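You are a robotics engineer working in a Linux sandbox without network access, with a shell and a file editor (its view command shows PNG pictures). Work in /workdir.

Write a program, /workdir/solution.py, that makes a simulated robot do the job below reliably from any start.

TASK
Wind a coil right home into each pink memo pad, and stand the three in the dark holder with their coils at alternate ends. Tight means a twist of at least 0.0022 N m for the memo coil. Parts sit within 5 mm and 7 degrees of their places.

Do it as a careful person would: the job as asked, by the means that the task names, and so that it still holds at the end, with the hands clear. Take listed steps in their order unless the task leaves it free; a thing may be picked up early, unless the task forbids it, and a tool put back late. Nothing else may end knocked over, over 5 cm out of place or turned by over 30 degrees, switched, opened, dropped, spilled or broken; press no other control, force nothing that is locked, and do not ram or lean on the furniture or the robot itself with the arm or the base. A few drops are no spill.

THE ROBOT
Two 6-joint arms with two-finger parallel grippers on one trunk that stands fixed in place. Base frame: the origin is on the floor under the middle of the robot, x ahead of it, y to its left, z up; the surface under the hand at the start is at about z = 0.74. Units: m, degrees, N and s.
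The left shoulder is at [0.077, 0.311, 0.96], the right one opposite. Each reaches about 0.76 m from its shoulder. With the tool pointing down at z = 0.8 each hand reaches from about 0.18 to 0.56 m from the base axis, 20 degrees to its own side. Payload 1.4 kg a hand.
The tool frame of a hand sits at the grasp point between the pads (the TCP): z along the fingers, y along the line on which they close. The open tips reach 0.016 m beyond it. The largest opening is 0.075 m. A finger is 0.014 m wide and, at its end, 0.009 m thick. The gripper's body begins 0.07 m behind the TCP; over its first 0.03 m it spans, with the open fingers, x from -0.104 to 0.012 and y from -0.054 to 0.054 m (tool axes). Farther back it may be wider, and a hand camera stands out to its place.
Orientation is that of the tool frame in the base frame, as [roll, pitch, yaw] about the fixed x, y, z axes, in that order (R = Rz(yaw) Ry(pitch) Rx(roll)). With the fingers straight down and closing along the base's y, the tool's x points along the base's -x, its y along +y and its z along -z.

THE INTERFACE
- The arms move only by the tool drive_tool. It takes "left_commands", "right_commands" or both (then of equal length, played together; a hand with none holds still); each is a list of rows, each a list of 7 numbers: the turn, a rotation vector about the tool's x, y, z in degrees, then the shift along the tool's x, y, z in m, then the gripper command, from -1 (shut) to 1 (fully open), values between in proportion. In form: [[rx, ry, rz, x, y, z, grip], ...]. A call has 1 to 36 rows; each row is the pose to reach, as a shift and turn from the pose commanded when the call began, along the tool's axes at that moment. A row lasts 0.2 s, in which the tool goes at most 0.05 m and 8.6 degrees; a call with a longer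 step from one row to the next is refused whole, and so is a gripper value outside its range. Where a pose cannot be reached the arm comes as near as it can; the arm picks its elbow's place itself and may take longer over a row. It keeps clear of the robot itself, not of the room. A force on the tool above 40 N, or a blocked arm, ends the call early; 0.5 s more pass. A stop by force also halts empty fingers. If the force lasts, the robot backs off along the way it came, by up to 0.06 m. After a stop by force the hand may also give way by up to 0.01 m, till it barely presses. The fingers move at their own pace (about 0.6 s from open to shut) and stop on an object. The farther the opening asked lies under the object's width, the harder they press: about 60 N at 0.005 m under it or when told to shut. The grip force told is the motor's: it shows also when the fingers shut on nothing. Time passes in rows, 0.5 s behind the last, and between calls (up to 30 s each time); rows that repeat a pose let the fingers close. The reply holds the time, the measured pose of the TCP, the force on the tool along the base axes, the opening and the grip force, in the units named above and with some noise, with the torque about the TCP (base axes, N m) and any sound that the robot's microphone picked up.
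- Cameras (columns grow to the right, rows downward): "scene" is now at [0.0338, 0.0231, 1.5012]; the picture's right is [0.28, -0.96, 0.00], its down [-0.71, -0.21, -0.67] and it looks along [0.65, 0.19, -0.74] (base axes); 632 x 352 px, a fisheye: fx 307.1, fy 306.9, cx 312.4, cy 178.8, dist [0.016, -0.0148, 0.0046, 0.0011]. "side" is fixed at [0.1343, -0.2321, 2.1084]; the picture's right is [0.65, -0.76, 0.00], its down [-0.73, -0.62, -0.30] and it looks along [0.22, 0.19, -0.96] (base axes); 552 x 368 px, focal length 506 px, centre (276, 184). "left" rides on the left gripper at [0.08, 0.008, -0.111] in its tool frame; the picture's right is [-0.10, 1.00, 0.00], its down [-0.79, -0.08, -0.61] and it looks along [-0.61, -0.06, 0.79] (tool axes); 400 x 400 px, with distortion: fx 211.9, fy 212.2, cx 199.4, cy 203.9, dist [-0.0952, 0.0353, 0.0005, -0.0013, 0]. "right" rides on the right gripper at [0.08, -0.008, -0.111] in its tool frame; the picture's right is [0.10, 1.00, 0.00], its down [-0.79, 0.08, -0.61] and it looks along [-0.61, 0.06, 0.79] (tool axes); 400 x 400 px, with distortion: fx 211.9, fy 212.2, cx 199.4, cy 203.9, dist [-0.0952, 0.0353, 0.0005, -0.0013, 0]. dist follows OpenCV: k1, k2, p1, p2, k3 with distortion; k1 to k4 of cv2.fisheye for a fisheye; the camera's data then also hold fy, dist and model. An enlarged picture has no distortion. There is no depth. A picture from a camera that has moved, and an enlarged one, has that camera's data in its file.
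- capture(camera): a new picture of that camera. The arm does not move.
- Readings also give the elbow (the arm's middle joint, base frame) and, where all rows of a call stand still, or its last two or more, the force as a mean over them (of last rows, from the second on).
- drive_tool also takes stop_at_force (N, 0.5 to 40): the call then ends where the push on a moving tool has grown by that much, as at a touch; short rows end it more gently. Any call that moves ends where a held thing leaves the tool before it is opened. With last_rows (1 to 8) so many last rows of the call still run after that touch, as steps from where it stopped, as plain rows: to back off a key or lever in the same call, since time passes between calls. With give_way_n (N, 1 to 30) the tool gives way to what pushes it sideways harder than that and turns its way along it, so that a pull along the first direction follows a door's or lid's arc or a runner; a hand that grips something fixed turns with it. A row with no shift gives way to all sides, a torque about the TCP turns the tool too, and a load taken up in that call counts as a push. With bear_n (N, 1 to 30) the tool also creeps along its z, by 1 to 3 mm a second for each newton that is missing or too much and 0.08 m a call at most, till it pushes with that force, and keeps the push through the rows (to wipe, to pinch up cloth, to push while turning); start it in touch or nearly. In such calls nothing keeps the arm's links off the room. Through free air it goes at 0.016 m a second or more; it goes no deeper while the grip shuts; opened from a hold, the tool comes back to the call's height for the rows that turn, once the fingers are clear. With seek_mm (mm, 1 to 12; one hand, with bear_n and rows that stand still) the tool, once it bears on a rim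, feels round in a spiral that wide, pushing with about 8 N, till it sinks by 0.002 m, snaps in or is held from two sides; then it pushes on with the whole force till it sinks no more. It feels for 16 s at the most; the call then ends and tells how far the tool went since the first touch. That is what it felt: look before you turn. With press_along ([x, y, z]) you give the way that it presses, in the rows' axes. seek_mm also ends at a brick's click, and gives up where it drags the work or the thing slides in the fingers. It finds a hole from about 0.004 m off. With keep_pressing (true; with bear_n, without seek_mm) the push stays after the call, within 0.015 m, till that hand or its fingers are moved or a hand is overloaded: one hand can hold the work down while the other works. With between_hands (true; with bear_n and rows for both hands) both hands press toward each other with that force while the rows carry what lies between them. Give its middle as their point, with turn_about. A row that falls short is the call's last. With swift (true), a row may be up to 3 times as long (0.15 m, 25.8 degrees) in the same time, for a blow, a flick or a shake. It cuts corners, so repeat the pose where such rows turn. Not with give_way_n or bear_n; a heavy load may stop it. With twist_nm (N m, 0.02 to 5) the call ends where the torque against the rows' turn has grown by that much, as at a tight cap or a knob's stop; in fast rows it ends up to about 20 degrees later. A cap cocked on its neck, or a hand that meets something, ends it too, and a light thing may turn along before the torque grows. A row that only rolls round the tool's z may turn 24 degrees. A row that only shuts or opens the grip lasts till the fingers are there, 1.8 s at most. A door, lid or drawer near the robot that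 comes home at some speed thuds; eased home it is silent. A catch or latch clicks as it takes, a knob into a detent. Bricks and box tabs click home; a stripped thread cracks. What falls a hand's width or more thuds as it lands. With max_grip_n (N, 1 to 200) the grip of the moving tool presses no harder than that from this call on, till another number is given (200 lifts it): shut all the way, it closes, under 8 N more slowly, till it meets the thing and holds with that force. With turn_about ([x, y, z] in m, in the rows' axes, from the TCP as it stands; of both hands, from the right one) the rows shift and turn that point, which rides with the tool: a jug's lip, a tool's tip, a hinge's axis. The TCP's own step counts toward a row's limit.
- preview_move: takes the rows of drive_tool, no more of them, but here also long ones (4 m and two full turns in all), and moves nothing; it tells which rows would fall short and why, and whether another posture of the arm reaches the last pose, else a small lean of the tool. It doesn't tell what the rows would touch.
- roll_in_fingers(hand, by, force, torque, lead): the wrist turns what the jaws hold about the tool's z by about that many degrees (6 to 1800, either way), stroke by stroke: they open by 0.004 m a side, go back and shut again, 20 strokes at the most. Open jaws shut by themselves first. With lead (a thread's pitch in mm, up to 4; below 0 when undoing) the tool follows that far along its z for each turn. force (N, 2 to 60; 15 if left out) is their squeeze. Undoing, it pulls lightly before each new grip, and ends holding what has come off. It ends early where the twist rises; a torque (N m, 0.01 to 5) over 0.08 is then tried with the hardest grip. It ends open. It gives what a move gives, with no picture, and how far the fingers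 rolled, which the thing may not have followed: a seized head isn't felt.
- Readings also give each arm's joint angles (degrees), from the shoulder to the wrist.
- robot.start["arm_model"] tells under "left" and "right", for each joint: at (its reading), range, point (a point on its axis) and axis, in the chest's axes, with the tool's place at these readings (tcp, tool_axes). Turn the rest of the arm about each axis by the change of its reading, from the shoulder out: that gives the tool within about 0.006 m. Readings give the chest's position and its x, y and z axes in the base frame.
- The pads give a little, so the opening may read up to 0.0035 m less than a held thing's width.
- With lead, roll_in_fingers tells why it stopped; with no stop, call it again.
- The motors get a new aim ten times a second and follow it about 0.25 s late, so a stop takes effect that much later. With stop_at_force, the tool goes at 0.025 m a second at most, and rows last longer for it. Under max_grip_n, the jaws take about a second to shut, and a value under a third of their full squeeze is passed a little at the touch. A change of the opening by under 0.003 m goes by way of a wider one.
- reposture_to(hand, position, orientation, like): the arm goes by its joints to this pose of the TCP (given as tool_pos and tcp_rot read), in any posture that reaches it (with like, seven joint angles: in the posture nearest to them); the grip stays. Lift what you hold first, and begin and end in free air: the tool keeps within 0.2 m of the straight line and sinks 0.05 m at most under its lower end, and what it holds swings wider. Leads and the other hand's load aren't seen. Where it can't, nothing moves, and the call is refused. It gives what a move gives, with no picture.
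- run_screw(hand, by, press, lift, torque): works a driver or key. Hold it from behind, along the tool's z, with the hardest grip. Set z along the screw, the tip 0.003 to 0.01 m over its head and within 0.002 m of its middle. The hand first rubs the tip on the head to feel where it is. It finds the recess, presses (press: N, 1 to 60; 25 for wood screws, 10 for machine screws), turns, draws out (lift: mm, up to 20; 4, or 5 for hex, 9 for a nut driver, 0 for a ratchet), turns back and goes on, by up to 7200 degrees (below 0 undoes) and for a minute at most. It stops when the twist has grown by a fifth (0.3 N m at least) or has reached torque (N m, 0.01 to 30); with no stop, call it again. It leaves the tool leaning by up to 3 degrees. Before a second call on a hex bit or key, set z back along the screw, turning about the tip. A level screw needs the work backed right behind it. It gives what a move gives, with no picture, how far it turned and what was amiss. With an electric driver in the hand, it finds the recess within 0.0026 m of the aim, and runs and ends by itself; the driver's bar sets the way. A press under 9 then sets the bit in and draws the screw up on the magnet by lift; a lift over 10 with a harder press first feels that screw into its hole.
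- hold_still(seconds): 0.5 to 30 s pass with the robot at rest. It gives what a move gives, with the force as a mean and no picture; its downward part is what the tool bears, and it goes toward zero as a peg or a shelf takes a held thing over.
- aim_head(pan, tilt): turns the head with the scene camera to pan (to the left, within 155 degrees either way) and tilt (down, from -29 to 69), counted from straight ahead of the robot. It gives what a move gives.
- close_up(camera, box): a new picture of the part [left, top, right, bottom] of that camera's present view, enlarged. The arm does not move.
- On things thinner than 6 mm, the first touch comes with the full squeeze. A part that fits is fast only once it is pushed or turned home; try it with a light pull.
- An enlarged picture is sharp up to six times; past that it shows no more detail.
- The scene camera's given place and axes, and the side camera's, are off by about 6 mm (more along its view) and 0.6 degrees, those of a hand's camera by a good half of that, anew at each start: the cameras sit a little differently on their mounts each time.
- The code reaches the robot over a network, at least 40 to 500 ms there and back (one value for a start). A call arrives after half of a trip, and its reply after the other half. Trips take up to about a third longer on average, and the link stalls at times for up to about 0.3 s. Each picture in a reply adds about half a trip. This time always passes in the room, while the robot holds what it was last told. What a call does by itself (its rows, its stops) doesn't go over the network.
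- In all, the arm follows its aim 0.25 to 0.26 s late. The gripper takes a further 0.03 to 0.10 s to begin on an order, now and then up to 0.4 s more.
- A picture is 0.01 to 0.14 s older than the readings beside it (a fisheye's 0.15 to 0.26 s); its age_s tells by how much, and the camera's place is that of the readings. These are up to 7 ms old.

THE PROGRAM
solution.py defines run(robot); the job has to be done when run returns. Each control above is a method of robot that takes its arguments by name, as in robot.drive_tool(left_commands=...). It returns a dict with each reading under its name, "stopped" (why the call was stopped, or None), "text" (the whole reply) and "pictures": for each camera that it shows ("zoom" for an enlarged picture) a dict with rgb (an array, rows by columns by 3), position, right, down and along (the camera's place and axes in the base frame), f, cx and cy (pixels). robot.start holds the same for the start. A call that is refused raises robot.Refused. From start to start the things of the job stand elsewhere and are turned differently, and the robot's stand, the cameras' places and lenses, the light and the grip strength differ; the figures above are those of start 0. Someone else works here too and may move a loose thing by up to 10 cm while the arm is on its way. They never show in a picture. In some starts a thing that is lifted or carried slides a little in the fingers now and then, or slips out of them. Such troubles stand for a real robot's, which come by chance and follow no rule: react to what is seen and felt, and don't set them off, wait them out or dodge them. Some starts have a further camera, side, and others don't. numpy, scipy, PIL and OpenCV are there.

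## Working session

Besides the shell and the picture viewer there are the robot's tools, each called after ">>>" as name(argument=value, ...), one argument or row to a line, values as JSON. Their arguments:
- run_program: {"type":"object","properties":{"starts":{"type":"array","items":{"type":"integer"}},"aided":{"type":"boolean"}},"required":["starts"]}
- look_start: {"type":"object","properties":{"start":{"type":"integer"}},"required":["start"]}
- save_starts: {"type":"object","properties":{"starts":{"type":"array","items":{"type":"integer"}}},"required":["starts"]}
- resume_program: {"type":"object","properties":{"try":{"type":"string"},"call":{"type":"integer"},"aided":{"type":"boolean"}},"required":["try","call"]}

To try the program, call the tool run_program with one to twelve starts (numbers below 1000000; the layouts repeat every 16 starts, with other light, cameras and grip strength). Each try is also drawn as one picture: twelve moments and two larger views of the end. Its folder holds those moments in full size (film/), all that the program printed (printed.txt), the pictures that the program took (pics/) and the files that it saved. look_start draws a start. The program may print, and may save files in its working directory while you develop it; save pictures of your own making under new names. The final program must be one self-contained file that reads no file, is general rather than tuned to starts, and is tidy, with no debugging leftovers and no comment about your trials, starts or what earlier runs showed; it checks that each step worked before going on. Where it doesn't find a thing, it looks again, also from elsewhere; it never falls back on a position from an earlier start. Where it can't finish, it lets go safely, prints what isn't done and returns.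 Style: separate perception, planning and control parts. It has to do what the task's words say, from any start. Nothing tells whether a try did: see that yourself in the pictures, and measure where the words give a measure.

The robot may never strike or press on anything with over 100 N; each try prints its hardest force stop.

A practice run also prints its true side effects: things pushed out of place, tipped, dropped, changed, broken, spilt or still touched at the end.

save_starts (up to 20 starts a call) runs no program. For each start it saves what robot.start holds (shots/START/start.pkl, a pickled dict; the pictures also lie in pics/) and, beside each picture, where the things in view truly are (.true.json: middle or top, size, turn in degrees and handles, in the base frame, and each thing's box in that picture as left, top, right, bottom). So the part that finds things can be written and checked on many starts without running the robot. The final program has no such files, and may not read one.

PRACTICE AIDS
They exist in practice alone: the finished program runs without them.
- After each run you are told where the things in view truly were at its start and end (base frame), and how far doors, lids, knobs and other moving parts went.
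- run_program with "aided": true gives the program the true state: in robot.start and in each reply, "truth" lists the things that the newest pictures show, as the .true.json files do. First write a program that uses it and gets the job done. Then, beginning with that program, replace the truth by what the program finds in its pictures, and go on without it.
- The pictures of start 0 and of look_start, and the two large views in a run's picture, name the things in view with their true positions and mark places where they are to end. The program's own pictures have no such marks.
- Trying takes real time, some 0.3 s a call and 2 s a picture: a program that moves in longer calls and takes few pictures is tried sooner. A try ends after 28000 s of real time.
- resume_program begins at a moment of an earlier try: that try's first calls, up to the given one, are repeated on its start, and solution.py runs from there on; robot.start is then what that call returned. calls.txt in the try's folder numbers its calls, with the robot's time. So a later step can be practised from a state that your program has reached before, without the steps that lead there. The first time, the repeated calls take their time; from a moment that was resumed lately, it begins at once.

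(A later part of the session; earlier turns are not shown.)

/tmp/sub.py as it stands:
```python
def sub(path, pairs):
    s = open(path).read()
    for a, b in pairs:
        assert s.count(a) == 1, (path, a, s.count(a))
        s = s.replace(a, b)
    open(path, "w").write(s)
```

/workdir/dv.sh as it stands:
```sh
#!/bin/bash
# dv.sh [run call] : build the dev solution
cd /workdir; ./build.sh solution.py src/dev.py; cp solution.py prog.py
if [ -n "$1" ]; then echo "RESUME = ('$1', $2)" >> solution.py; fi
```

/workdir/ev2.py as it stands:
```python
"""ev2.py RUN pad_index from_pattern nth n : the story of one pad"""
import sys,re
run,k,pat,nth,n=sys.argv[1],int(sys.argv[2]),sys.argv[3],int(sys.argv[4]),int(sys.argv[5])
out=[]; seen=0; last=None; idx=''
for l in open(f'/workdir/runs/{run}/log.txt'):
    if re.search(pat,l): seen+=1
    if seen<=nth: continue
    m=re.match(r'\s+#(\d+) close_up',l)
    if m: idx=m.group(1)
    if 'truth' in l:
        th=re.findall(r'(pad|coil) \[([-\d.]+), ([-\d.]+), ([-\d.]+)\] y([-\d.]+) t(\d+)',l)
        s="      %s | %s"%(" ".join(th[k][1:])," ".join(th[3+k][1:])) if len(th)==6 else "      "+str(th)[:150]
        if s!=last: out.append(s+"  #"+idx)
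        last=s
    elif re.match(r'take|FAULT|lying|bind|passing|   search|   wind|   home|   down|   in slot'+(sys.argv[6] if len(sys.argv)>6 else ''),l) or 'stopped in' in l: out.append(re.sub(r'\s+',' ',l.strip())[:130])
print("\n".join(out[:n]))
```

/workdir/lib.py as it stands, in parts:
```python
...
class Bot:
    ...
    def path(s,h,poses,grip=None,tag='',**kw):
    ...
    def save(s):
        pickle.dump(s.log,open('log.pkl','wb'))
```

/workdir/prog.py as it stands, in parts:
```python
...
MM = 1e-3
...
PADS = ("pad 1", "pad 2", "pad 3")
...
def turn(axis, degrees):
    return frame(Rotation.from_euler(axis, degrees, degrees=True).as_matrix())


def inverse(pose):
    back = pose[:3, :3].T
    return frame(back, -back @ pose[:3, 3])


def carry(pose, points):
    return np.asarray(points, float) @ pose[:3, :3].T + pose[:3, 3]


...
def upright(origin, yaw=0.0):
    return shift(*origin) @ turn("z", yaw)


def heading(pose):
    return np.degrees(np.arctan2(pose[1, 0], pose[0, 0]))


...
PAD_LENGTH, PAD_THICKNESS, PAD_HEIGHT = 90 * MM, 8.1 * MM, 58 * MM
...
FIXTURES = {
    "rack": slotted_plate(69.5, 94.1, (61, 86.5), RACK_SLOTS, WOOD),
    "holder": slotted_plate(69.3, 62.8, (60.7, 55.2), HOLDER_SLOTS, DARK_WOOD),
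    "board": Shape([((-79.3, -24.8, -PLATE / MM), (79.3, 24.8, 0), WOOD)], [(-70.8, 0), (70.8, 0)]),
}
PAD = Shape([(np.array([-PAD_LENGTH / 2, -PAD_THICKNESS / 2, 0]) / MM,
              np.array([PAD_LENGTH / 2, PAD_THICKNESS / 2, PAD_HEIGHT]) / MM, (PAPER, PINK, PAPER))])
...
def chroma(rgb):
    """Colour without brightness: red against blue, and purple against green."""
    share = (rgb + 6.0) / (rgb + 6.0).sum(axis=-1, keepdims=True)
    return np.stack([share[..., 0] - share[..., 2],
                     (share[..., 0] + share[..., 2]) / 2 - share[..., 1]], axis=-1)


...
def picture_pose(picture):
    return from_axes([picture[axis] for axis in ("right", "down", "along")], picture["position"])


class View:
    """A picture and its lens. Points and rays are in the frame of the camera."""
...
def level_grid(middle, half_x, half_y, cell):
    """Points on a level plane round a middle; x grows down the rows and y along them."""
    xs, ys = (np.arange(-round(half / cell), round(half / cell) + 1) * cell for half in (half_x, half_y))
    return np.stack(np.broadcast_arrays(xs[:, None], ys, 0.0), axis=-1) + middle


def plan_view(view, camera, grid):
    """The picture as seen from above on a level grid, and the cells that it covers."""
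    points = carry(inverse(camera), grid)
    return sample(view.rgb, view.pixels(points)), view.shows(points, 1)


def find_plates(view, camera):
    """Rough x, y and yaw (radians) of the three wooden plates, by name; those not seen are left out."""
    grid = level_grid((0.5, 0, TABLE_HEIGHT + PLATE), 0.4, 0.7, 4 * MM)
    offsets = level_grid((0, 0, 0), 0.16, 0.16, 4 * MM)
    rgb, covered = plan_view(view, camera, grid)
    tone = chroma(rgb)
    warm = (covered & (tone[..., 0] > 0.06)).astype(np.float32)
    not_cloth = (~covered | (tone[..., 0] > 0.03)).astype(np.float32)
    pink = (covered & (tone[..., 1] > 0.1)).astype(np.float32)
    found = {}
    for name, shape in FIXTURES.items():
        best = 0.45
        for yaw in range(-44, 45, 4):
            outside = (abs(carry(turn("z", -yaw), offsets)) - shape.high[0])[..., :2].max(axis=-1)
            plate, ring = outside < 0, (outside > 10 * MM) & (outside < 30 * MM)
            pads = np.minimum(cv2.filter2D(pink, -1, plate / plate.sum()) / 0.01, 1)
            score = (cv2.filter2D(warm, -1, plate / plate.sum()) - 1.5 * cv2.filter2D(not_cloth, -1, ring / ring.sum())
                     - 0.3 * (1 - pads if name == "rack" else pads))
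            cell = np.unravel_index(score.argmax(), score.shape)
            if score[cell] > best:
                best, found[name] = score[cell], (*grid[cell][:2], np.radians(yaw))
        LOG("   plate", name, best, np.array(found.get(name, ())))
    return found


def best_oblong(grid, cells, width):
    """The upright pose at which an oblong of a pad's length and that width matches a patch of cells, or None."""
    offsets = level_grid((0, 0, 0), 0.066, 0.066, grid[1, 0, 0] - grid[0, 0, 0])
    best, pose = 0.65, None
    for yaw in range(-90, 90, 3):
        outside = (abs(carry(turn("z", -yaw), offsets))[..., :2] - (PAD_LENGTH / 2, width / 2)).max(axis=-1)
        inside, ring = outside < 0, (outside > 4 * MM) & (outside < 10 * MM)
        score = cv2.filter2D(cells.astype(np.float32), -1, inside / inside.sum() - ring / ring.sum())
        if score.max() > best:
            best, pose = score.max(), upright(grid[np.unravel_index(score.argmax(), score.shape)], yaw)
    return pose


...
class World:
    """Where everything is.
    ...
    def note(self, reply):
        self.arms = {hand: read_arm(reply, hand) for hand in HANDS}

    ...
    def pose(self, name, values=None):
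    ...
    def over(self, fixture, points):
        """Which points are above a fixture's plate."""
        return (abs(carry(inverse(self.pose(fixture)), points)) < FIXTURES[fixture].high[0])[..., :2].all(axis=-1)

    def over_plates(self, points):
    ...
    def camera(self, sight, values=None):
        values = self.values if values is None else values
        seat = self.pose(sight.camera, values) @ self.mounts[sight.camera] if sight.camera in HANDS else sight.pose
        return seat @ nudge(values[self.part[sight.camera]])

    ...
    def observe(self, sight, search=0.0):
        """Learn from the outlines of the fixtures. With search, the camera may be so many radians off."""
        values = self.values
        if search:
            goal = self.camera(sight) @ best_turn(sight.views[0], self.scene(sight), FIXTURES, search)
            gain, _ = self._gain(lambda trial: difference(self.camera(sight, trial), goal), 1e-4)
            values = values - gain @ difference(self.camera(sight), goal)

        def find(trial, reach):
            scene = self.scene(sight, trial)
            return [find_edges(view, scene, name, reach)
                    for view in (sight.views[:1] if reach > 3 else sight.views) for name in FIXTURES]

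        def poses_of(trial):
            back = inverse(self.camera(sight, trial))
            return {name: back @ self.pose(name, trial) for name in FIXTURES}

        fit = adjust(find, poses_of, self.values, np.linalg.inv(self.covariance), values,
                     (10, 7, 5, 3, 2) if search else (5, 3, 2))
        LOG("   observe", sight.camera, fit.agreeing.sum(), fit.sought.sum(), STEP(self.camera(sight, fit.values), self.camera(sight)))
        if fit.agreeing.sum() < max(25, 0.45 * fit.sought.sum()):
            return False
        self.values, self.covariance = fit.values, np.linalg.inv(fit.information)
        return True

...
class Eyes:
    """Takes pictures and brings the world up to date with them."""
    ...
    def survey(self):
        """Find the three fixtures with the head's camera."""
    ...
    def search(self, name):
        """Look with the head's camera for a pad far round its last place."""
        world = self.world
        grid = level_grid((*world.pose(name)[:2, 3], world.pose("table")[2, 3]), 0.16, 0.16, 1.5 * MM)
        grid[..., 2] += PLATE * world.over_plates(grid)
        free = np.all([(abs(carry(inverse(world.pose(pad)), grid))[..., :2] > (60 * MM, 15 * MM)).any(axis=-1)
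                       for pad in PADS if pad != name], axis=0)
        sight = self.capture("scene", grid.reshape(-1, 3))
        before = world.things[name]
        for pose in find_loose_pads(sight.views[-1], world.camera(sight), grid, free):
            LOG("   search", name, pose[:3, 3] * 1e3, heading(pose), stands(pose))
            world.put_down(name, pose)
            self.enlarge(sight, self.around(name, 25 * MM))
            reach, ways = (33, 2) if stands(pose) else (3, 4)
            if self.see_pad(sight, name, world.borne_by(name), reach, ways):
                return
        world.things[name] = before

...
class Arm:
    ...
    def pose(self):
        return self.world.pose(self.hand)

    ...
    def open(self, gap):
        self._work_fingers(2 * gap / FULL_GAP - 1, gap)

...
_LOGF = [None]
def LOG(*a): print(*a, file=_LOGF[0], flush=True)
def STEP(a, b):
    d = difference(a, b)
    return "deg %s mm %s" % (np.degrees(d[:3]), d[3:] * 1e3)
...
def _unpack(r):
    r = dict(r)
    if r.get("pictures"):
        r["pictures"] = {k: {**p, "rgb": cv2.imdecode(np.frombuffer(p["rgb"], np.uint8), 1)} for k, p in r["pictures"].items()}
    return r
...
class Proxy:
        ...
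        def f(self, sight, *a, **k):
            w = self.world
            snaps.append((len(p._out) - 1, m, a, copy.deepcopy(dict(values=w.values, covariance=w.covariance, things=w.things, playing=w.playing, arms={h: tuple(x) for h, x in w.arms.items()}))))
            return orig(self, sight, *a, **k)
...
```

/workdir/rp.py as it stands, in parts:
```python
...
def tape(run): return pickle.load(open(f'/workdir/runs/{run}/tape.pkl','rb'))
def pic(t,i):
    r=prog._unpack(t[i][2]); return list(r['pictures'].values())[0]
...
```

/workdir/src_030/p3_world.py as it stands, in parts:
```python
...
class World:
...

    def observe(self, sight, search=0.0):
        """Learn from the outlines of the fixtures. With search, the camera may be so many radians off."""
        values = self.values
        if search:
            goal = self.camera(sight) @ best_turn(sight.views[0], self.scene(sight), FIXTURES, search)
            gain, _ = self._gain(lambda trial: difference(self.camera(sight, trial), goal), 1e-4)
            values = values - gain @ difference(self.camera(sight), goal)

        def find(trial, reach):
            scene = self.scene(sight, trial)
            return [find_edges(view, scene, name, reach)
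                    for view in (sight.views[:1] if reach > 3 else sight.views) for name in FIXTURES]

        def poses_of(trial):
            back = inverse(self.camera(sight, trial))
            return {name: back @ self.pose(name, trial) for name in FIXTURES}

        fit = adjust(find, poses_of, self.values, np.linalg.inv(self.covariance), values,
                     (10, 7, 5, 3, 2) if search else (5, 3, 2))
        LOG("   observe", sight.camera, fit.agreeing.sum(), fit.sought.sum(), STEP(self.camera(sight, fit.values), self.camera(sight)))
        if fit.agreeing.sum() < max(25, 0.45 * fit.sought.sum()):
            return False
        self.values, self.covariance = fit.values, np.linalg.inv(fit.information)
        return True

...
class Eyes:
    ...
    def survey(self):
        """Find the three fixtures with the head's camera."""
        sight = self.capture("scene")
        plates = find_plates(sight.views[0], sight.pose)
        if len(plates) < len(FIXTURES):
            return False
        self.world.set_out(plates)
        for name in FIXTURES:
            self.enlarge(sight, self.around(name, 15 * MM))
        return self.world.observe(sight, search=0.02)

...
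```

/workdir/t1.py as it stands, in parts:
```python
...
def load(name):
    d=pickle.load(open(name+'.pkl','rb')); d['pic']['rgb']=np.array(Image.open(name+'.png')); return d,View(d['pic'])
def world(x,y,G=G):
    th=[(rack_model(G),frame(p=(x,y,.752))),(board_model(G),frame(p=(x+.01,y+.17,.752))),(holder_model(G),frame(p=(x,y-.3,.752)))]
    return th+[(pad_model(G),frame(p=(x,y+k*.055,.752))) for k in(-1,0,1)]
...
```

```bash
cd /workdir; python3 ph3.py 030; python3 ev2.py 030_start38 0 "take pad 1" 0 50 '|   see pad|   ends|   entry|   centre_on' | cut -c1-110
```

```text
030_start11 0 seq [-63, -63, -63, -63, -63, -63] [' wind 339 159 170', ' wind 159 2 170', ' wind 2 8 170', 'bind coil 2 pad 2 Strokes(lean=15, first=80, las']
030_start25 1 -70.0 -> -65.0 take pad 2 right [ 0. 0. 0.04 180. 20. 0. ]
030_start25 1 seq [-70, -70, -70, -70, -70, -70] [' wind 365 158 200', ' wind 158 5 200', ' wind 5 17 200', 'bind coil 3 pad 3 Strokes(lean=15, first=90, las']
030_start27 1 seq [-56, -56, -56, -56, -56, -56] [' wind 344 144 200', ' wind 144 -4 200', ' wind -4 1 200', 'bind coil 3 pad 3 Strokes(lean=15, first=80, las']
36 coils
take pad 1 right [ 0. 0. 0.04 -0. 25. 0. ]
      0.516 0.025 0.781 -1.0 0 | 0.472 0.026 0.792 -70.0 0  #336
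see pad 1 deg [-0.29 -0.04 -0.01] mm [-0.89 0.58 0.06]
      0.373 0.016 0.818 0.0 1 | 0.329 0.016 0.829 -69.0 1  #343
see pad 1 deg [-0.13 0.12 0.08] mm [-0.5 0.95 -0.02]
      0.519 0.015 0.82 0.0 0 | 0.475 0.015 0.831 -70.0 0  #346
see pad 1 deg [-0.08 -0.05 -0.09] mm [ 0.13 -0.06 0.2 ]
centre_on right [1.25]
      0.52 0.014 0.809 0.0 0 | 0.476 0.014 0.82 -69.0 0  #351
      0.52 0.014 0.808 0.0 0 | 0.476 0.014 0.82 -69.0 0  #352
see pad 1 deg [-0.03 0.12 0.02] mm [-0.11 0.02 -0.19]
ends [-28.14 -0.1 26.7 38.86 -0.04 26.47]
entry [-5.43 -0.14 20.1 ] [0.04 0.5 8.33]
      0.52 0.014 0.803 0.0 0 | 0.476 0.014 0.814 -69.0 0  #355
see pad 1 deg [ 0.11 -0.17 0.02] mm [0.26 0.12 0.2 ]
      0.52 0.015 0.81 0.0 1 | 0.476 0.015 0.821 -69.0 1  #368
see pad 1 deg [-0.16 0.37 0.02] mm [-0.02 -0.07 -0.55]
ends [-27.22 0.67 27.25 39.78 0.49 26.82]
      0.519 0.012 0.807 0.0 0 | 0.475 0.013 0.818 -70.0 0  #380
see pad 1 deg [0.12 0.31 0.01] mm [ 0.19 0.11 -0.75]
ends [-28.49 -1.53 23.93 38.5 -1.78 23.08]
      0.519 0.012 0.808 0.0 0 | 0.475 0.013 0.819 -70.0 0  #391
see pad 1 deg [ 0.04 -0.5 -0.05] mm [-0.21 -0.05 1.1 ]
ends [-28.96 -0.2 25.81 38.04 -0.32 26.14]
entry [-5.09 0.17 17.69] [-2.99 -1.44 15.24]
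      0.521 0.014 0.803 0.0 0 | 0.477 0.014 0.814 -69.0 0  #395
see pad 1 deg [-0.02 1.21 0.11] mm [-1.07 -0.01 -0.08]
      0.52 0.014 0.809 0.0 0 | 0.476 0.014 0.82 -69.0 0  #402
see pad 1 deg [-0.03 0.36 -0.1 ] mm [-0.2 -0.04 -0.1 ]
ends [-27.7 0.01 26.63 39.29 -0.24 26.2 ]
      0.519 0.014 0.807 0.0 0 | 0.476 0.014 0.819 -70.0 0  #406
see pad 1 deg [-0.11 -0.03 -0.01] mm [-0.08 -0.05 0.07]
ends [-28.9 0.79 25.64 38.1 0.68 25.19]
entry [-5.48 1.55 20.07] [-0.59 -0.41 6.51]
      0.521 0.015 0.803 0.0 0 | 0.477 0.015 0.814 -70.0 0  #409
see pad 1 deg [ 0.06 -0.03 0.01] mm [0.11 0.07 0.05]
      0.519 0.013 0.806 0.0 0 | 0.475 0.014 0.817 -69.0 0  #413
see pad 1 deg [-0.03 0.01 -0.03] mm [-0.17 -0.04 0. ]
ends [-29.14 -0.79 24.02 37.85 -1.05 23.56]
      0.52 0.013 0.807 0.0 0 | 0.476 0.013 0.819 -69.0 0  #425
see pad 1 deg [ 0.09 -0.34 -0.05] mm [-0.06 -0.04 0.73]
ends [-28.32 -0.77 25.84 38.68 -0.97 26.21]
entry [-6.23 -0.4 20.86] [-1.35 -1.16 5.94]
      0.52 0.013 0.803 0.0 0 | 0.476 0.013 0.814 -69.0 0  #428
see pad 1 deg [0.05 0.27 0.11] mm [ 0.23 0.15 -0.5 ]
      0.519 0.015 0.806 0.0 0 | 0.475 0.015 0.818 -69.0 0  #431
see pad 1 deg [-0.07 0.18 -0.01] mm [-0.13 -0.08 -0.24]
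ends [-29.12 1.51 24.77 37.87 1.62 24.44]
      0.519 0.015 0.807 0.0 0 | 0.476 0.015 0.819 -70.0 0  #437
see pad 1 deg [-0.04 -0.5 -0.04] mm [-0.16 -0.14 0.99]
```

```bash
cd /workdir; grep -E "plate|observe" runs/030_start38/log.txt | head -16 | cut -c1-130; python3 -c "
import rp
t=rp.tape('030_start38'); idx=[i for i in range(30) if t[i][0] in ('capture','close_up')]; print(idx)
from PIL import Image
im=rp.pic(t,idx[0])['rgb']; Image.fromarray(im).resize((1264,704)).save('/tmp/m1.png')"; grep -h "plate holder" runs/0[12]*/log.txt runs/030*/log.txt | awk '{printf "%.2f ",$3}' | tr ' ' '\n' | sort -n | uniq -c | awk '{printf "%s:%s ",$2,$1}'
```

```text
   plate rack 0.9192472 [0.5  0.08 0.  ]
   plate holder 0.64950705 [0.5  0.06 0.  ]
   plate board 0.877712 [0.51 0.24 0.  ]
   observe scene 555 1185 deg [ 0.12 -0.19  0.04] mm [-4.73 -0.87  7.49]
   observe right 247 380 deg [-3.1   0.18  1.99] mm [-3.41 -2.78 -3.92]
   observe right 143 305 deg [0.06 0.07 0.  ] mm [-2.95 -1.28  0.29]
   observe right 125 216 deg [ 0.21  0.04 -0.1 ] mm [ 0.26 -0.4  -0.4 ]
   observe right 201 329 deg [-0.28 -0.09 -0.01] mm [ 1.5  -0.1   0.48]
   observe right 258 375 deg [-0.1  0.1 -0.1] mm [-0.03  0.39 -1.66]
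   observe left 245 388 deg [ 2.16  0.99 -0.14] mm [-5.63 -4.43 -9.83]
   observe left 173 288 deg [-0.31  0.04  0.17] mm [ 2.96 -0.46  0.26]
   observe left 211 306 deg [ 0.11 -0.23 -0.3 ] mm [-0.36  0.09  0.82]
   observe left 157 227 deg [ 0.18 -0.03  0.13] mm [1.1  0.05 0.96]
   observe left 241 332 deg [ 0.01 -0.23  0.1 ] mm [ 0.34  0.53 -0.31]
   observe left 325 375 deg [-0.09 -0.16  0.14] mm [0.56 0.22 1.38]
   observe left 274 398 deg [-0.14  0.2  -0.07] mm [-0.16 -0.36  0.72]
[5, 6, 7, 8, 10, 12, 14, 16, 18, 21, 23, 25, 27, 29]
0.61:2 0.64:1 0.65:2 0.66:2 0.67:1 0.68:7 0.69:9 0.70:5 0.71:1 0.72:1 0.74:1 0.75:2 0.76:1 0.77:1 0.78:3 0.82:4 0.83:1 0.84:1 0.85:4 0.86:3 0.87:4 0.88:7 0.89:5 0.90:1 0.91:8 0.92:2 0.93:2 0.94:3 0.95:1 0.96:5 0.97:2 0.98:4 1.00:3 
```

View /tmp/m1.png

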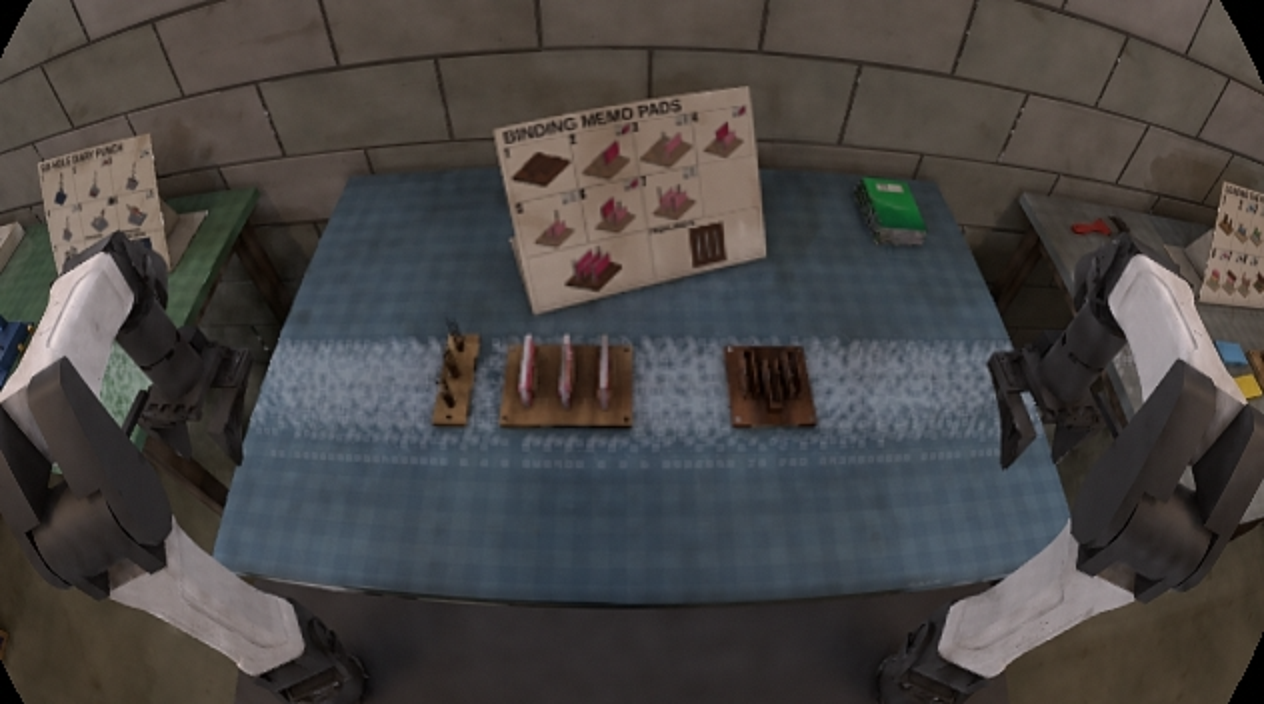

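>>> save_starts(
  starts=[1000,1001,1002,1003,1004,1005,1006,1007,1008,1009,1010,1011,1012,1013,1014,1015,1016,1017,1018,1019],
)

```text
shots/1000: start.pkl, pics/000_scene.true.json, pics/000_right.true.json, pics/000_left.true.json, pics/000_side.true.json
shots/1001: start.pkl, pics/000_scene.true.json, pics/000_right.true.json, pics/000_left.true.json, pics/000_side.true.json
shots/1002: start.pkl, pics/000_scene.true.json, pics/000_right.true.json, pics/000_left.true.json, pics/000_side.true.json
shots/1003: start.pkl, pics/000_scene.true.json, pics/000_right.true.json, pics/000_left.true.json, pics/000_side.true.json
shots/1004: start.pkl, pics/000_scene.true.json, pics/000_right.true.json, pics/000_left.true.json, pics/000_side.true.json
shots/1005: start.pkl, pics/000_scene.true.json, pics/000_right.true.json, pics/000_left.true.json, pics/000_side.true.json
shots/1006: start.pkl, pics/000_scene.true.json, pics/000_right.true.json, pics/000_left.true.json, pics/000_side.true.json
shots/1007: start.pkl, pics/000_scene.true.json, pics/000_right.true.json, pics/000_left.true.json, pics/000_side.true.json
shots/1008: start.pkl, pics/000_scene.true.json, pics/000_right.true.json, pics/000_left.true.json, pics/000_side.true.json
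shots/1009: start.pkl, pics/000_scene.true.json, pics/000_right.true.json, pics/000_left.true.json, pics/000_side.true.json
shots/1010: start.pkl, pics/000_scene.true.json, pics/000_right.true.json, pics/000_left.true.json, pics/000_side.true.json
shots/1011: start.pkl, pics/000_scene.true.json, pics/000_right.true.json, pics/000_left.true.json, pics/000_side.true.json
shots/1012: start.pkl, pics/000_scene.true.json, pics/000_right.true.json, pics/000_left.true.json, pics/000_side.true.json
shots/1013: start.pkl, pics/000_scene.true.json, pics/000_right.true.json, pics/000_left.true.json, pics/000_side.true.json
shots/1014: start.pkl, pics/000_scene.true.json, pics/000_right.true.json, pics/000_left.true.json, pics/000_side.true.json
shots/1015: start.pkl, pics/000_scene.true.json, pics/000_right.true.json, pics/000_left.true.json, pics/000_side.true.json
shots/1016: start.pkl, pics/000_scene.true.json, pics/000_right.true.json, pics/000_left.true.json, pics/000_side.true.json
shots/1017: start.pkl, pics/000_scene.true.json, pics/000_right.true.json, pics/000_left.true.json, pics/000_side.true.json
shots/1018: start.pkl, pics/000_scene.true.json, pics/000_right.true.json, pics/000_left.true.json, pics/000_side.true.json
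shots/1019: start.pkl, pics/000_scene.true.json, pics/000_right.true.json, pics/000_left.true.json, pics/000_side.true.json
```

```bash
cd /workdir; ls shots | tr '\n' ' '; cat > surveys.py <<'EOF'
"""collect the first head picture of every start number that was run"""
import glob, pickle, re, rp, prog, numpy as np
out={}
for d in sorted(glob.glob('runs/0*_start*/tape.pkl'),reverse=True):
    n=int(re.search(r'start(\d+)',d).group(1))
    if n in out or int(d.split('/')[1][:3])<12: continue
    t=pickle.load(open(d,'rb'))
    i=next((i for i,c in enumerate(t) if c[0]=='capture' and c[1]['camera']=='scene'),None)
    if i is None or i>12: continue
    out[n]=t[:i+4]
pickle.dump(out,open('surveys.pkl','wb')); print(sorted(out))
EOF
python3 surveys.py
```

```text
0 1 10 1000 1001 1002 1003 1004 1005 1006 1007 1008 1009 1010 1011 1012 1013 1014 1015 1016 1017 1018 1019 11 12 13 14 15 2 3 4 5 6 7 8 9 [0, 1, 2, 3, 4, 5, 6, 7, 8, 9, 10, 11, 12, 13, 14, 15, 16, 17, 18, 19, 20, 21, 22, 23, 25, 26, 27, 28, 29, 30, 31, 32, 33, 34, 35, 36, 37, 38, 39, 41, 42, 43, 44, 45, 46, 47]
```

>>> save_starts(
  starts=[1020,1021,1022,1023,1024,1025,1026,1027,1028,1029,1030,1031,1032,1033,1034,1035,1036,1037,1038,1039],
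)

```text
shots/1020: start.pkl, pics/000_scene.true.json, pics/000_right.true.json, pics/000_left.true.json, pics/000_side.true.json
shots/1021: start.pkl, pics/000_scene.true.json, pics/000_right.true.json, pics/000_left.true.json, pics/000_side.true.json
shots/1022: start.pkl, pics/000_scene.true.json, pics/000_right.true.json, pics/000_left.true.json, pics/000_side.true.json
shots/1023: start.pkl, pics/000_scene.true.json, pics/000_right.true.json, pics/000_left.true.json, pics/000_side.true.json
shots/1024: start.pkl, pics/000_scene.true.json, pics/000_right.true.json, pics/000_left.true.json, pics/000_side.true.json
shots/1025: start.pkl, pics/000_scene.true.json, pics/000_right.true.json, pics/000_left.true.json, pics/000_side.true.json
shots/1026: start.pkl, pics/000_scene.true.json, pics/000_right.true.json, pics/000_left.true.json, pics/000_side.true.json
shots/1027: start.pkl, pics/000_scene.true.json, pics/000_right.true.json, pics/000_left.true.json, pics/000_side.true.json
shots/1028: start.pkl, pics/000_scene.true.json, pics/000_right.true.json, pics/000_left.true.json, pics/000_side.true.json
shots/1029: start.pkl, pics/000_scene.true.json, pics/000_right.true.json, pics/000_left.true.json, pics/000_side.true.json
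shots/1030: start.pkl, pics/000_scene.true.json, pics/000_right.true.json, pics/000_left.true.json, pics/000_side.true.json
shots/1031: start.pkl, pics/000_scene.true.json, pics/000_right.true.json, pics/000_left.true.json, pics/000_side.true.json
shots/1032: start.pkl, pics/000_scene.true.json, pics/000_right.true.json, pics/000_left.true.json, pics/000_side.true.json
shots/1033: start.pkl, pics/000_scene.true.json, pics/000_right.true.json, pics/000_left.true.json, pics/000_side.true.json
shots/1034: start.pkl, pics/000_scene.true.json, pics/000_right.true.json, pics/000_left.true.json, pics/000_side.true.json
shots/1035: start.pkl, pics/000_scene.true.json, pics/000_right.true.json, pics/000_left.true.json, pics/000_side.true.json
shots/1036: start.pkl, pics/000_scene.true.json, pics/000_right.true.json, pics/000_left.true.json, pics/000_side.true.json
shots/1037: start.pkl, pics/000_scene.true.json, pics/000_right.true.json, pics/000_left.true.json, pics/000_side.true.json
shots/1038: start.pkl, pics/000_scene.true.json, pics/000_right.true.json, pics/000_left.true.json, pics/000_side.true.json
shots/1039: start.pkl, pics/000_scene.true.json, pics/000_right.true.json, pics/000_left.true.json, pics/000_side.true.json
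```

```bash
cd /workdir; cat > plates.py <<'EOF'
"""colour statistics on and round the plates, over all pictures of the head camera"""
import glob, pickle, rp, prog, numpy as np, cv2, io
from prog import *
def rack_of(n):
    k=n%16
    return (0.515,0.03) if k in (0,1,12) else (0.515,0.13) if k in (3,14) else (0.465,0.18) if k in (10,13,15) else (0.515,0.08)
def truth(n):
    X,Y=rack_of(n); return {"rack":(X,Y),"holder":(X,Y-0.3),"board":(X+0.01,Y+0.17)}
def cases():
    for n,t in sorted(pickle.load(open('surveys.pkl','rb')).items()):
        i=next(i for i,c in enumerate(t) if c[0]=='capture')
        yield n,'run',rp.pic(t,i)
    for d in sorted(glob.glob('shots/1???/start.pkl')):
        yield int(d.split('/')[1]),'shot',pickle.load(open(d,'rb'))['pictures']['scene']
if __name__=='__main__':
    rows=[]
    for n,kind,p in cases():
        cam=picture_pose(p); view=View(p,cam); r=[n]
        for name in ('holder','rack'):
            g=level_grid((*truth(n)[name],0.752),0.055,FIXTURES[name].high[0][1]-0.012,0.004)
            rgb,_=plan_view(view,cam,g); t=chroma(rgb)
            r+=[np.median(rgb.max(-1)),*np.median(t.reshape(-1,2),0),np.percentile(t[...,1],99),(t[...,1]>0.1).mean(),(t[...,0]>0.06).mean()]
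        g=level_grid((0.36,0,0.74),0.03,0.15,0.004); rgb,_=plan_view(view,cam,g); r+=[np.median(rgb.max(-1)),*np.median(chroma(rgb).reshape(-1,2),0)]
        rows.append(r)
    rows=np.array(rows); np.set_printoptions(precision=3,suppress=True,linewidth=200)
    print('holder: bright warm purple p99 pinkshare warmshare | rack: same | cloth: bright warm purple')
    for q in (0,5,50,95,100): print(q,np.percentile(rows[:,1:],q,axis=0))
    print(rows[rows[:,0]==38])
EOF
python3 plates.py
```

```text
holder: bright warm purple p99 pinkshare warmshare | rack: same | cloth: bright warm purple
0 [30.105 -0.041  0.008  0.017  0.     0.    45.037  0.106  0.001  0.082  0.001  0.7   40.381 -0.186 -0.014]
5 [33.951 -0.007  0.01   0.032  0.     0.069 64.047  0.141  0.006  0.095  0.007  0.771 83.19  -0.158 -0.004]
50 [ 47.414   0.172   0.036   0.079   0.001   0.904  76.664   0.17    0.013   0.163   0.051   0.86  102.131  -0.131   0.001]
95 [ 64.718   0.235   0.047   0.114   0.019   1.    106.179   0.2     0.025   0.246   0.151   0.914 145.273  -0.102   0.006]
100 [ 78.97    0.257   0.052   0.126   0.042   1.    117.666   0.217   0.031   0.288   0.176   0.939 162.782  -0.023   0.008]
[[38.    40.779  0.232  0.045  0.126  0.042  0.921 68.558  0.217  0.027  0.117  0.03   0.905 81.093 -0.102 -0.001]]
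```

```bash
cd /workdir; cat > /tmp/ed.py <<'EOF'
import sys; sys.path.insert(0,'/tmp')
from sub import sub
sub('src/p3_world.py',[
('''    """Rough x, y and yaw (radians) of the three wooden plates, by name; those not seen are left out."""
''','''    """Rough x, y and yaw (radians) of the three wooden plates, by name; those not seen are left out.

    They are told apart by size. The largest is sought first, and each patch of wood serves for one only.
    """
'''),
('''    tone = chroma(rgb)
    warm = (covered & (tone[..., 0] > 0.06)).astype(np.float32)
    not_cloth = (~covered | (tone[..., 0] > 0.03)).astype(np.float32)
    pink = (covered & (tone[..., 1] > 0.1)).astype(np.float32)
    found = {}
    for name, shape in FIXTURES.items():
        best = 0.45
        for yaw in range(-44, 45, 4):
            outside = (abs(carry(turn("z", -yaw), offsets)) - shape.high[0])[..., :2].max(axis=-1)
            plate, ring = outside < 0, (outside > 10 * MM) & (outside < 30 * MM)
            pads = np.minimum(cv2.filter2D(pink, -1, plate / plate.sum()) / 0.01, 1)
            score = (cv2.filter2D(warm, -1, plate / plate.sum()) - 1.5 * cv2.filter2D(not_cloth, -1, ring / ring.sum())
                     - 0.3 * (1 - pads if name == "rack" else pads))
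            cell = np.unravel_index(score.argmax(), score.shape)
            if score[cell] > best:
                best, found[name] = score[cell], (*grid[cell][:2], np.radians(yaw))
        LOG("   plate", name, best, np.array(found.get(name, ())))
    return found
''','''    warmth = chroma(rgb)[..., 0]
    wood = (covered & (warmth > 0.06)).astype(np.float32)
    not_cloth = (~covered | (warmth > 0.03)).astype(np.float32)
    found = {}
    for name, shape in FIXTURES.items():
        best, place = 0.5, None
        for yaw in range(-44, 45, 4):
            outside = beyond(turn("z", yaw), shape.high[0], offsets)
            plate, ring = outside < 0, (outside > 10 * MM) & (outside < 30 * MM)
            score = cv2.filter2D(wood, -1, plate / plate.sum()) - 1.5 * cv2.filter2D(not_cloth, -1, ring / ring.sum())
            if score.max() > best:
                best, place = score.max(), upright(grid[np.unravel_index(score.argmax(), score.shape)], yaw)
        LOG("   plate", name, best, place is not None and place[:2, 3])
        if place is not None:
            found[name] = (*place[:2, 3], np.radians(heading(place)))
            wood[beyond(place, shape.high[0], grid) < 10 * MM] = 0
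    return found
'''),
('''def find_plates(view, camera):''','''def beyond(pose, halves, points):
    """How far points are outside an oblong with those half sides at a level pose; below zero inside it."""
    return (abs(carry(inverse(pose), points))[..., :2] - halves[:2]).max(axis=-1)


def find_plates(view, camera):'''),
('''        outside = (abs(carry(turn("z", -yaw), offsets))[..., :2] - (PAD_LENGTH / 2, width / 2)).max(axis=-1)
''','''        outside = beyond(turn("z", yaw), (PAD_LENGTH / 2, width / 2), offsets)
'''),
('''        return (abs(carry(inverse(self.pose(fixture)), points)) < FIXTURES[fixture].high[0])[..., :2].all(axis=-1)
''','''        return beyond(self.pose(fixture), FIXTURES[fixture].high[0], points) < 0
'''),
('''        free = np.all([(abs(carry(inverse(world.pose(pad)), grid))[..., :2] > (60 * MM, 15 * MM)).any(axis=-1)
                       for pad in PADS if pad != name], axis=0)
''','''        free = np.all([beyond(world.pose(pad), PAD.high[0], grid) > 12 * MM for pad in PADS if pad != name], axis=0)
'''),
('''        LOG("   observe", sight.camera, fit.agreeing.sum(), fit.sought.sum(), STEP(self.camera(sight, fit.values), self.camera(sight)))
''','''        LOG("   observe", sight.camera, fit.agreeing.sum(), fit.sought.sum(), STEP(self.camera(sight, fit.values), self.camera(sight)), fit.agreeing.reshape(-1, 3).sum(0), fit.sought.reshape(-1, 3).sum(0))
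'''),
])
EOF
python3 /tmp/ed.py; ./dv.sh; cat > plates2.py <<'EOF'
import sys, io, re, numpy as np, pickle, prog, rp
from prog import *
from plates import cases, truth
for n,kind,p in cases():
    if n%2!=int(sys.argv[1]): continue
    buf=io.StringIO(); prog._LOGF[0]=buf
    cam=picture_pose(p); f=find_plates(View(p,cam),cam)
    sc=[float(l.split()[2]) for l in buf.getvalue().splitlines()]
    err=[np.hypot(*(np.array(f[k][:2])-v))*1e3 if k in f else -1 for k,v in truth(n).items()]
    print(n,kind,*['%.2f'%s for s in sc],*['%.0f'%e for e in err])
EOF
(python3 plates2.py 0 & python3 plates2.py 1; wait) | sort -n > /tmp/pl.txt; awk '$2=="run"' /tmp/pl.txt | sort -k4 -n | head -5; echo; awk '$3<0.72||$4<0.72||$5<0.72||$6>25||$7>25||$8>25' /tmp/pl.txt
```

```text
35 run 0.88 0.86 1.00 14 13 11
3 run 0.87 0.88 0.96 16 20 14
26 run 0.81 0.89 0.94 13 8 16
14 run 0.78 0.92 0.86 9 7 12
19 run 0.89 0.93 0.99 10 12 13

1000 shot 0.82 0.50 0.91 11 -1 13
1001 shot 0.87 0.50 0.96 12 -1 11
1002 shot 0.86 0.50 0.99 5 -1 6
1003 shot 0.89 0.50 0.97 3 -1 2
1004 shot 0.90 0.50 0.98 9 -1 6
1005 shot 0.87 0.50 0.94 11 -1 9
1006 shot 0.90 0.54 0.99 15 890 15
1007 shot 0.88 0.50 0.95 4 -1 4
1008 shot 0.82 0.50 0.95 18 -1 6
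1009 shot 0.85 0.50 0.92 23 -1 26
1010 shot 0.77 0.50 0.96 13 -1 10
1011 shot 0.86 0.50 0.95 13 -1 11
1012 shot 0.86 0.50 0.99 13 -1 12
1013 shot 0.87 0.50 0.98 11 -1 11
1014 shot 0.86 0.50 0.95 13 -1 10
1015 shot 0.89 0.53 0.99 4 44 2
1016 shot 0.86 0.50 0.95 7 -1 9
1017 shot 0.83 0.50 0.95 8 -1 11
1018 shot 0.90 0.50 1.00 19 -1 24
1019 shot 0.50 0.50 0.62 -1 -1 30
1020 shot 0.91 0.63 0.98 11 15 9
1021 shot 0.90 0.50 1.00 3 -1 2
1022 shot 0.68 0.50 0.99 2 -1 1
1023 shot 0.81 0.50 0.92 8 -1 10
1024 shot 0.79 0.50 0.91 15 -1 19
1025 shot 0.85 0.50 0.93 7 -1 4
1026 shot 0.80 0.50 0.96 1 -1 5
1027 shot 0.81 0.51 0.86 10 570 8
1028 shot 0.72 0.68 0.97 14 30 9
1029 shot 0.92 0.50 0.99 8 -1 10
1030 shot 0.89 0.54 0.98 11 557 13
1031 shot 0.87 0.50 0.94 6 -1 7
1032 shot 0.88 0.50 1.00 6 -1 9
1033 shot 0.87 0.50 0.97 8 -1 6
1034 shot 0.85 0.50 0.95 9 -1 11
1035 shot 0.87 0.50 0.95 5 -1 4
1036 shot 0.91 0.50 0.99 4 -1 6
1037 shot 0.50 0.50 0.70 -1 -1 13
1038 shot 0.86 0.50 0.94 5 -1 3
1039 shot 0.89 0.50 0.96 7 -1 5
```

```bash
cd /workdir; python3 - <<'EOF'
from PIL import Image
import numpy as np
ims=[np.array(Image.open(f'shots/{n}/pics/000_scene.png').convert('RGB')) for n in (1019,1037,1022,1006)]
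Image.fromarray(np.vstack([np.hstack(ims[:2]),np.hstack(ims[2:])])).save('/tmp/m1.png')
EOF
cat > plates3.py <<'EOF'
"""the whole survey on the taped pictures"""
import sys, io, re, numpy as np, pickle, prog, rp
from prog import *
from plates import truth
for n,t in sorted(pickle.load(open('surveys.pkl','rb')).items()):
    if n%2!=int(sys.argv[1]): continue
    buf=io.StringIO(); prog._LOGF[0]=buf
    i=next(i for i,c in enumerate(t) if c[0]=='capture')
    w=World(prog._unpack(t[0][2])); w.note(t[i-1][2])
    class R:
        k=i-1
        def capture(s,**kw): s.k+=1; return prog._unpack(t[s.k][2])
        close_up=capture
    ok=Eyes(R(),w).survey()
    l=[x for x in buf.getvalue().splitlines() if 'observe' in x][0]
    a,b=[np.array(x.split(),float) for x in re.findall(r'\[([^\]]*)\]',l)[-2:]]
    print(n,ok,*['%.2f'%x for x in a/b],*b.astype(int))
EOF
(python3 plates3.py 0 & python3 plates3.py 1; wait) | sort -n > /tmp/pl3.txt; for k in 3 4 5; do sort -k$k -n /tmp/pl3.txt | head -3; done
```

```text
26 True 0.69 0.89 0.75 570 322 301
42 True 0.69 0.92 0.78 568 320 295
30 True 0.70 0.78 0.76 595 317 285
30 True 0.70 0.78 0.76 595 317 285
9 True 0.78 0.79 0.77 539 317 276
11 True 0.77 0.80 0.84 526 317 278
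44 True 0.78 0.87 0.58 494 315 264
15 True 0.76 0.89 0.71 569 321 298
25 True 0.73 0.81 0.72 520 317 279
```

View /tmp/m1.png

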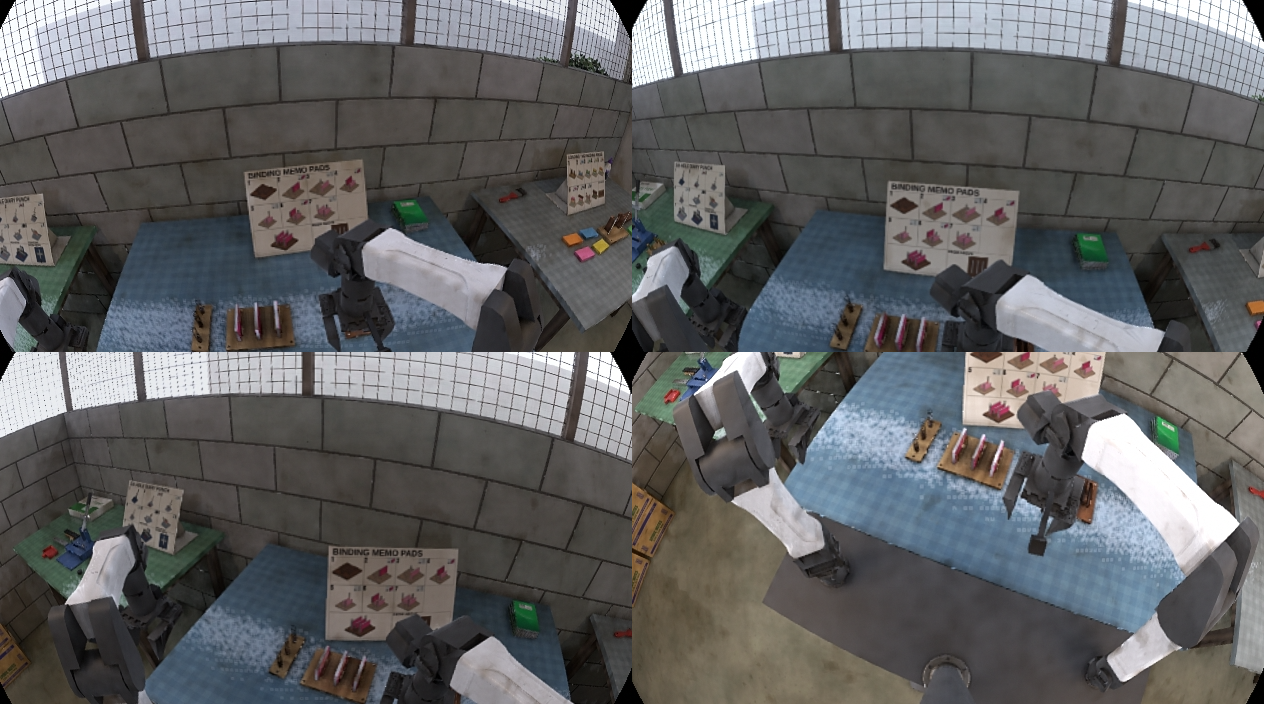

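```bash
cd /workdir; cat > /tmp/ed.py <<'EOF'
import sys; sys.path.insert(0,'/tmp')
from sub import sub
sub('src/p3_world.py',[
('best, place = 0.5, None','best, place = 0.6, None'),
('''    def observe(self, sight, search=0.0):
        """Learn from the outlines of the fixtures. With search, the camera may be so many radians off."""
''','''    def observe(self, sight, search=0.0, each=0.0):
        """Learn from the outlines of the fixtures, if they match and at least a share of each one does.

        With search, the camera may be so many radians off.
        """
'''),
('''        if fit.agreeing.sum() < max(25, 0.45 * fit.sought.sum()):
            return False
''','''        agreeing, sought = (counts.reshape(-1, len(FIXTURES)).sum(axis=0) for counts in (fit.agreeing, fit.sought))
        if agreeing.sum() < max(25, 0.45 * sought.sum()) or (agreeing < each * sought).any():
            return False
'''),
('return self.world.observe(sight, search=0.02)','return self.world.observe(sight, search=0.02, each=0.35)'),
])
EOF
python3 /tmp/ed.py; ./dv.sh; python3 ev2.py 030_start25 1 "take pad 2" 0 42 '|   see pad|   entry|   ends' | cut -c1-100
```

```text
take pad 2 left [ 0. 0. 0.04 -0. 10. 0. ]
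      0.514 0.08 0.781 -1.0 0 | 0.47 0.081 0.792 -71.0 0  #487
see pad 2 deg [-0.13 0.08 0.25] mm [-0.26 0.06 0.05]
      0.352 0.023 0.82 -79.0 0 | 0.344 0.066 0.831 -149.0 0  #494
see pad 2 deg [-0.36 0.2 0.33] mm [ 0.44 -0.19 0.2 ]
down [0.08 0.73 0.04]
      0.35 0.021 0.769 -80.0 0 | 0.342 0.064 0.78 -150.0 0  #506
see pad 2 deg [-0.24 0.19 -0.03] mm [-0.04 -0.83 0.09]
take pad 2 right [ 0. 0. 0.04 180. 20. 0. ]
see pad 2 deg [ 0.45 -0.03 0.06] mm [-0.13 -0.11 -0.63]
      0.374 -0.219 0.814 -180.0 2 | 0.418 -0.219 0.824 115.0 2  #519
see pad 2 deg [-0.24 2.15 -0.37] mm [ 0.33 -0.94 -5.2 ]
      0.519 -0.221 0.82 180.0 0 | 0.563 -0.221 0.831 115.0 0  #522
see pad 2 deg [-0. 0.46 0.14] mm [-0.31 0.07 -0.59]
      0.52 -0.222 0.808 180.0 0 | 0.564 -0.222 0.82 115.0 0  #533
see pad 2 deg [-0.01 -0.38 -0.04] mm [-0.12 -0.04 0.47]
ends [-28.06 1.32 26.84 38.94 1.21 26.61]
      0.521 -0.221 0.808 180.0 0 | 0.564 -0.222 0.82 115.0 0  #538
see pad 2 deg [-0. 0.09 -0.01] mm [-0.13 -0.01 0.04]
ends [-28.02 1.21 27.07 38.98 1.09 26.92]
      0.519 -0.22 0.807 180.0 0 | 0.563 -0.22 0.818 115.0 0  #543
see pad 2 deg [ 0.04 0.16 -0.01] mm [-0.08 -0. 0.04]
ends [-26.74 0.02 25.47 40.26 0.1 25.77]
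entry [-4.25 -0.28 9.23] [ 0.18 -0.14 -0.11]
      0.519 -0.22 0.791 -180.0 0 | 0.563 -0.22 0.802 115.0 0  #547
see pad 2 deg [-0. 0.19 0.12] mm [-1.62 -0.04 0.73]
down [-1.55 -0.02 0.13]
      0.518 -0.22 0.781 -180.0 0 | 0.562 -0.22 0.793 115.0 0  #556
see pad 2 deg [ 0.26 -0.24 -0.16] mm [ 1.34 0.12 -0.16]
in slot deg [-0.01 -0.11 -0.01] mm [-2.89 -0.14 -0.03]
take pad 1 right [ 0. 0. 0.04 -0. 10. 0. ]
see pad 1 deg [-0.6 0.13 0. ] mm [-0.2 -0.31 0.05]
take pad 2 right [ 0. 0. 0.04 180. 20. 0. ]
see pad 2 deg [ 0.04 -0.04 -0.02] mm [ 0.18 -0.11 -0.01]
take pad 2 right [ 0. 0. 0.04 180. 20. 0. ]
see pad 2 deg [-0.06 -0.03 0.05] mm [-0.08 0.13 -0. ]
down [-0.45 0.03 -0.15]
      0.516 -0.221 0.781 180.0 0 | 0.56 -0.221 0.793 115.0 0  #580
see pad 2 deg [-0.1 0.03 -0.27] mm [-0.01 -0.44 0.1 ]
in slot deg [ 0.03 -0.08 -0.21] mm [-0.44 0.47 -0.04]
take pad 3 right [ 0. 0. 0.04 -0. 10. 0. ]
see pad 3 deg [-0.29 0.04 0.12] mm [ 0.15 -0.34 -0.01]
```

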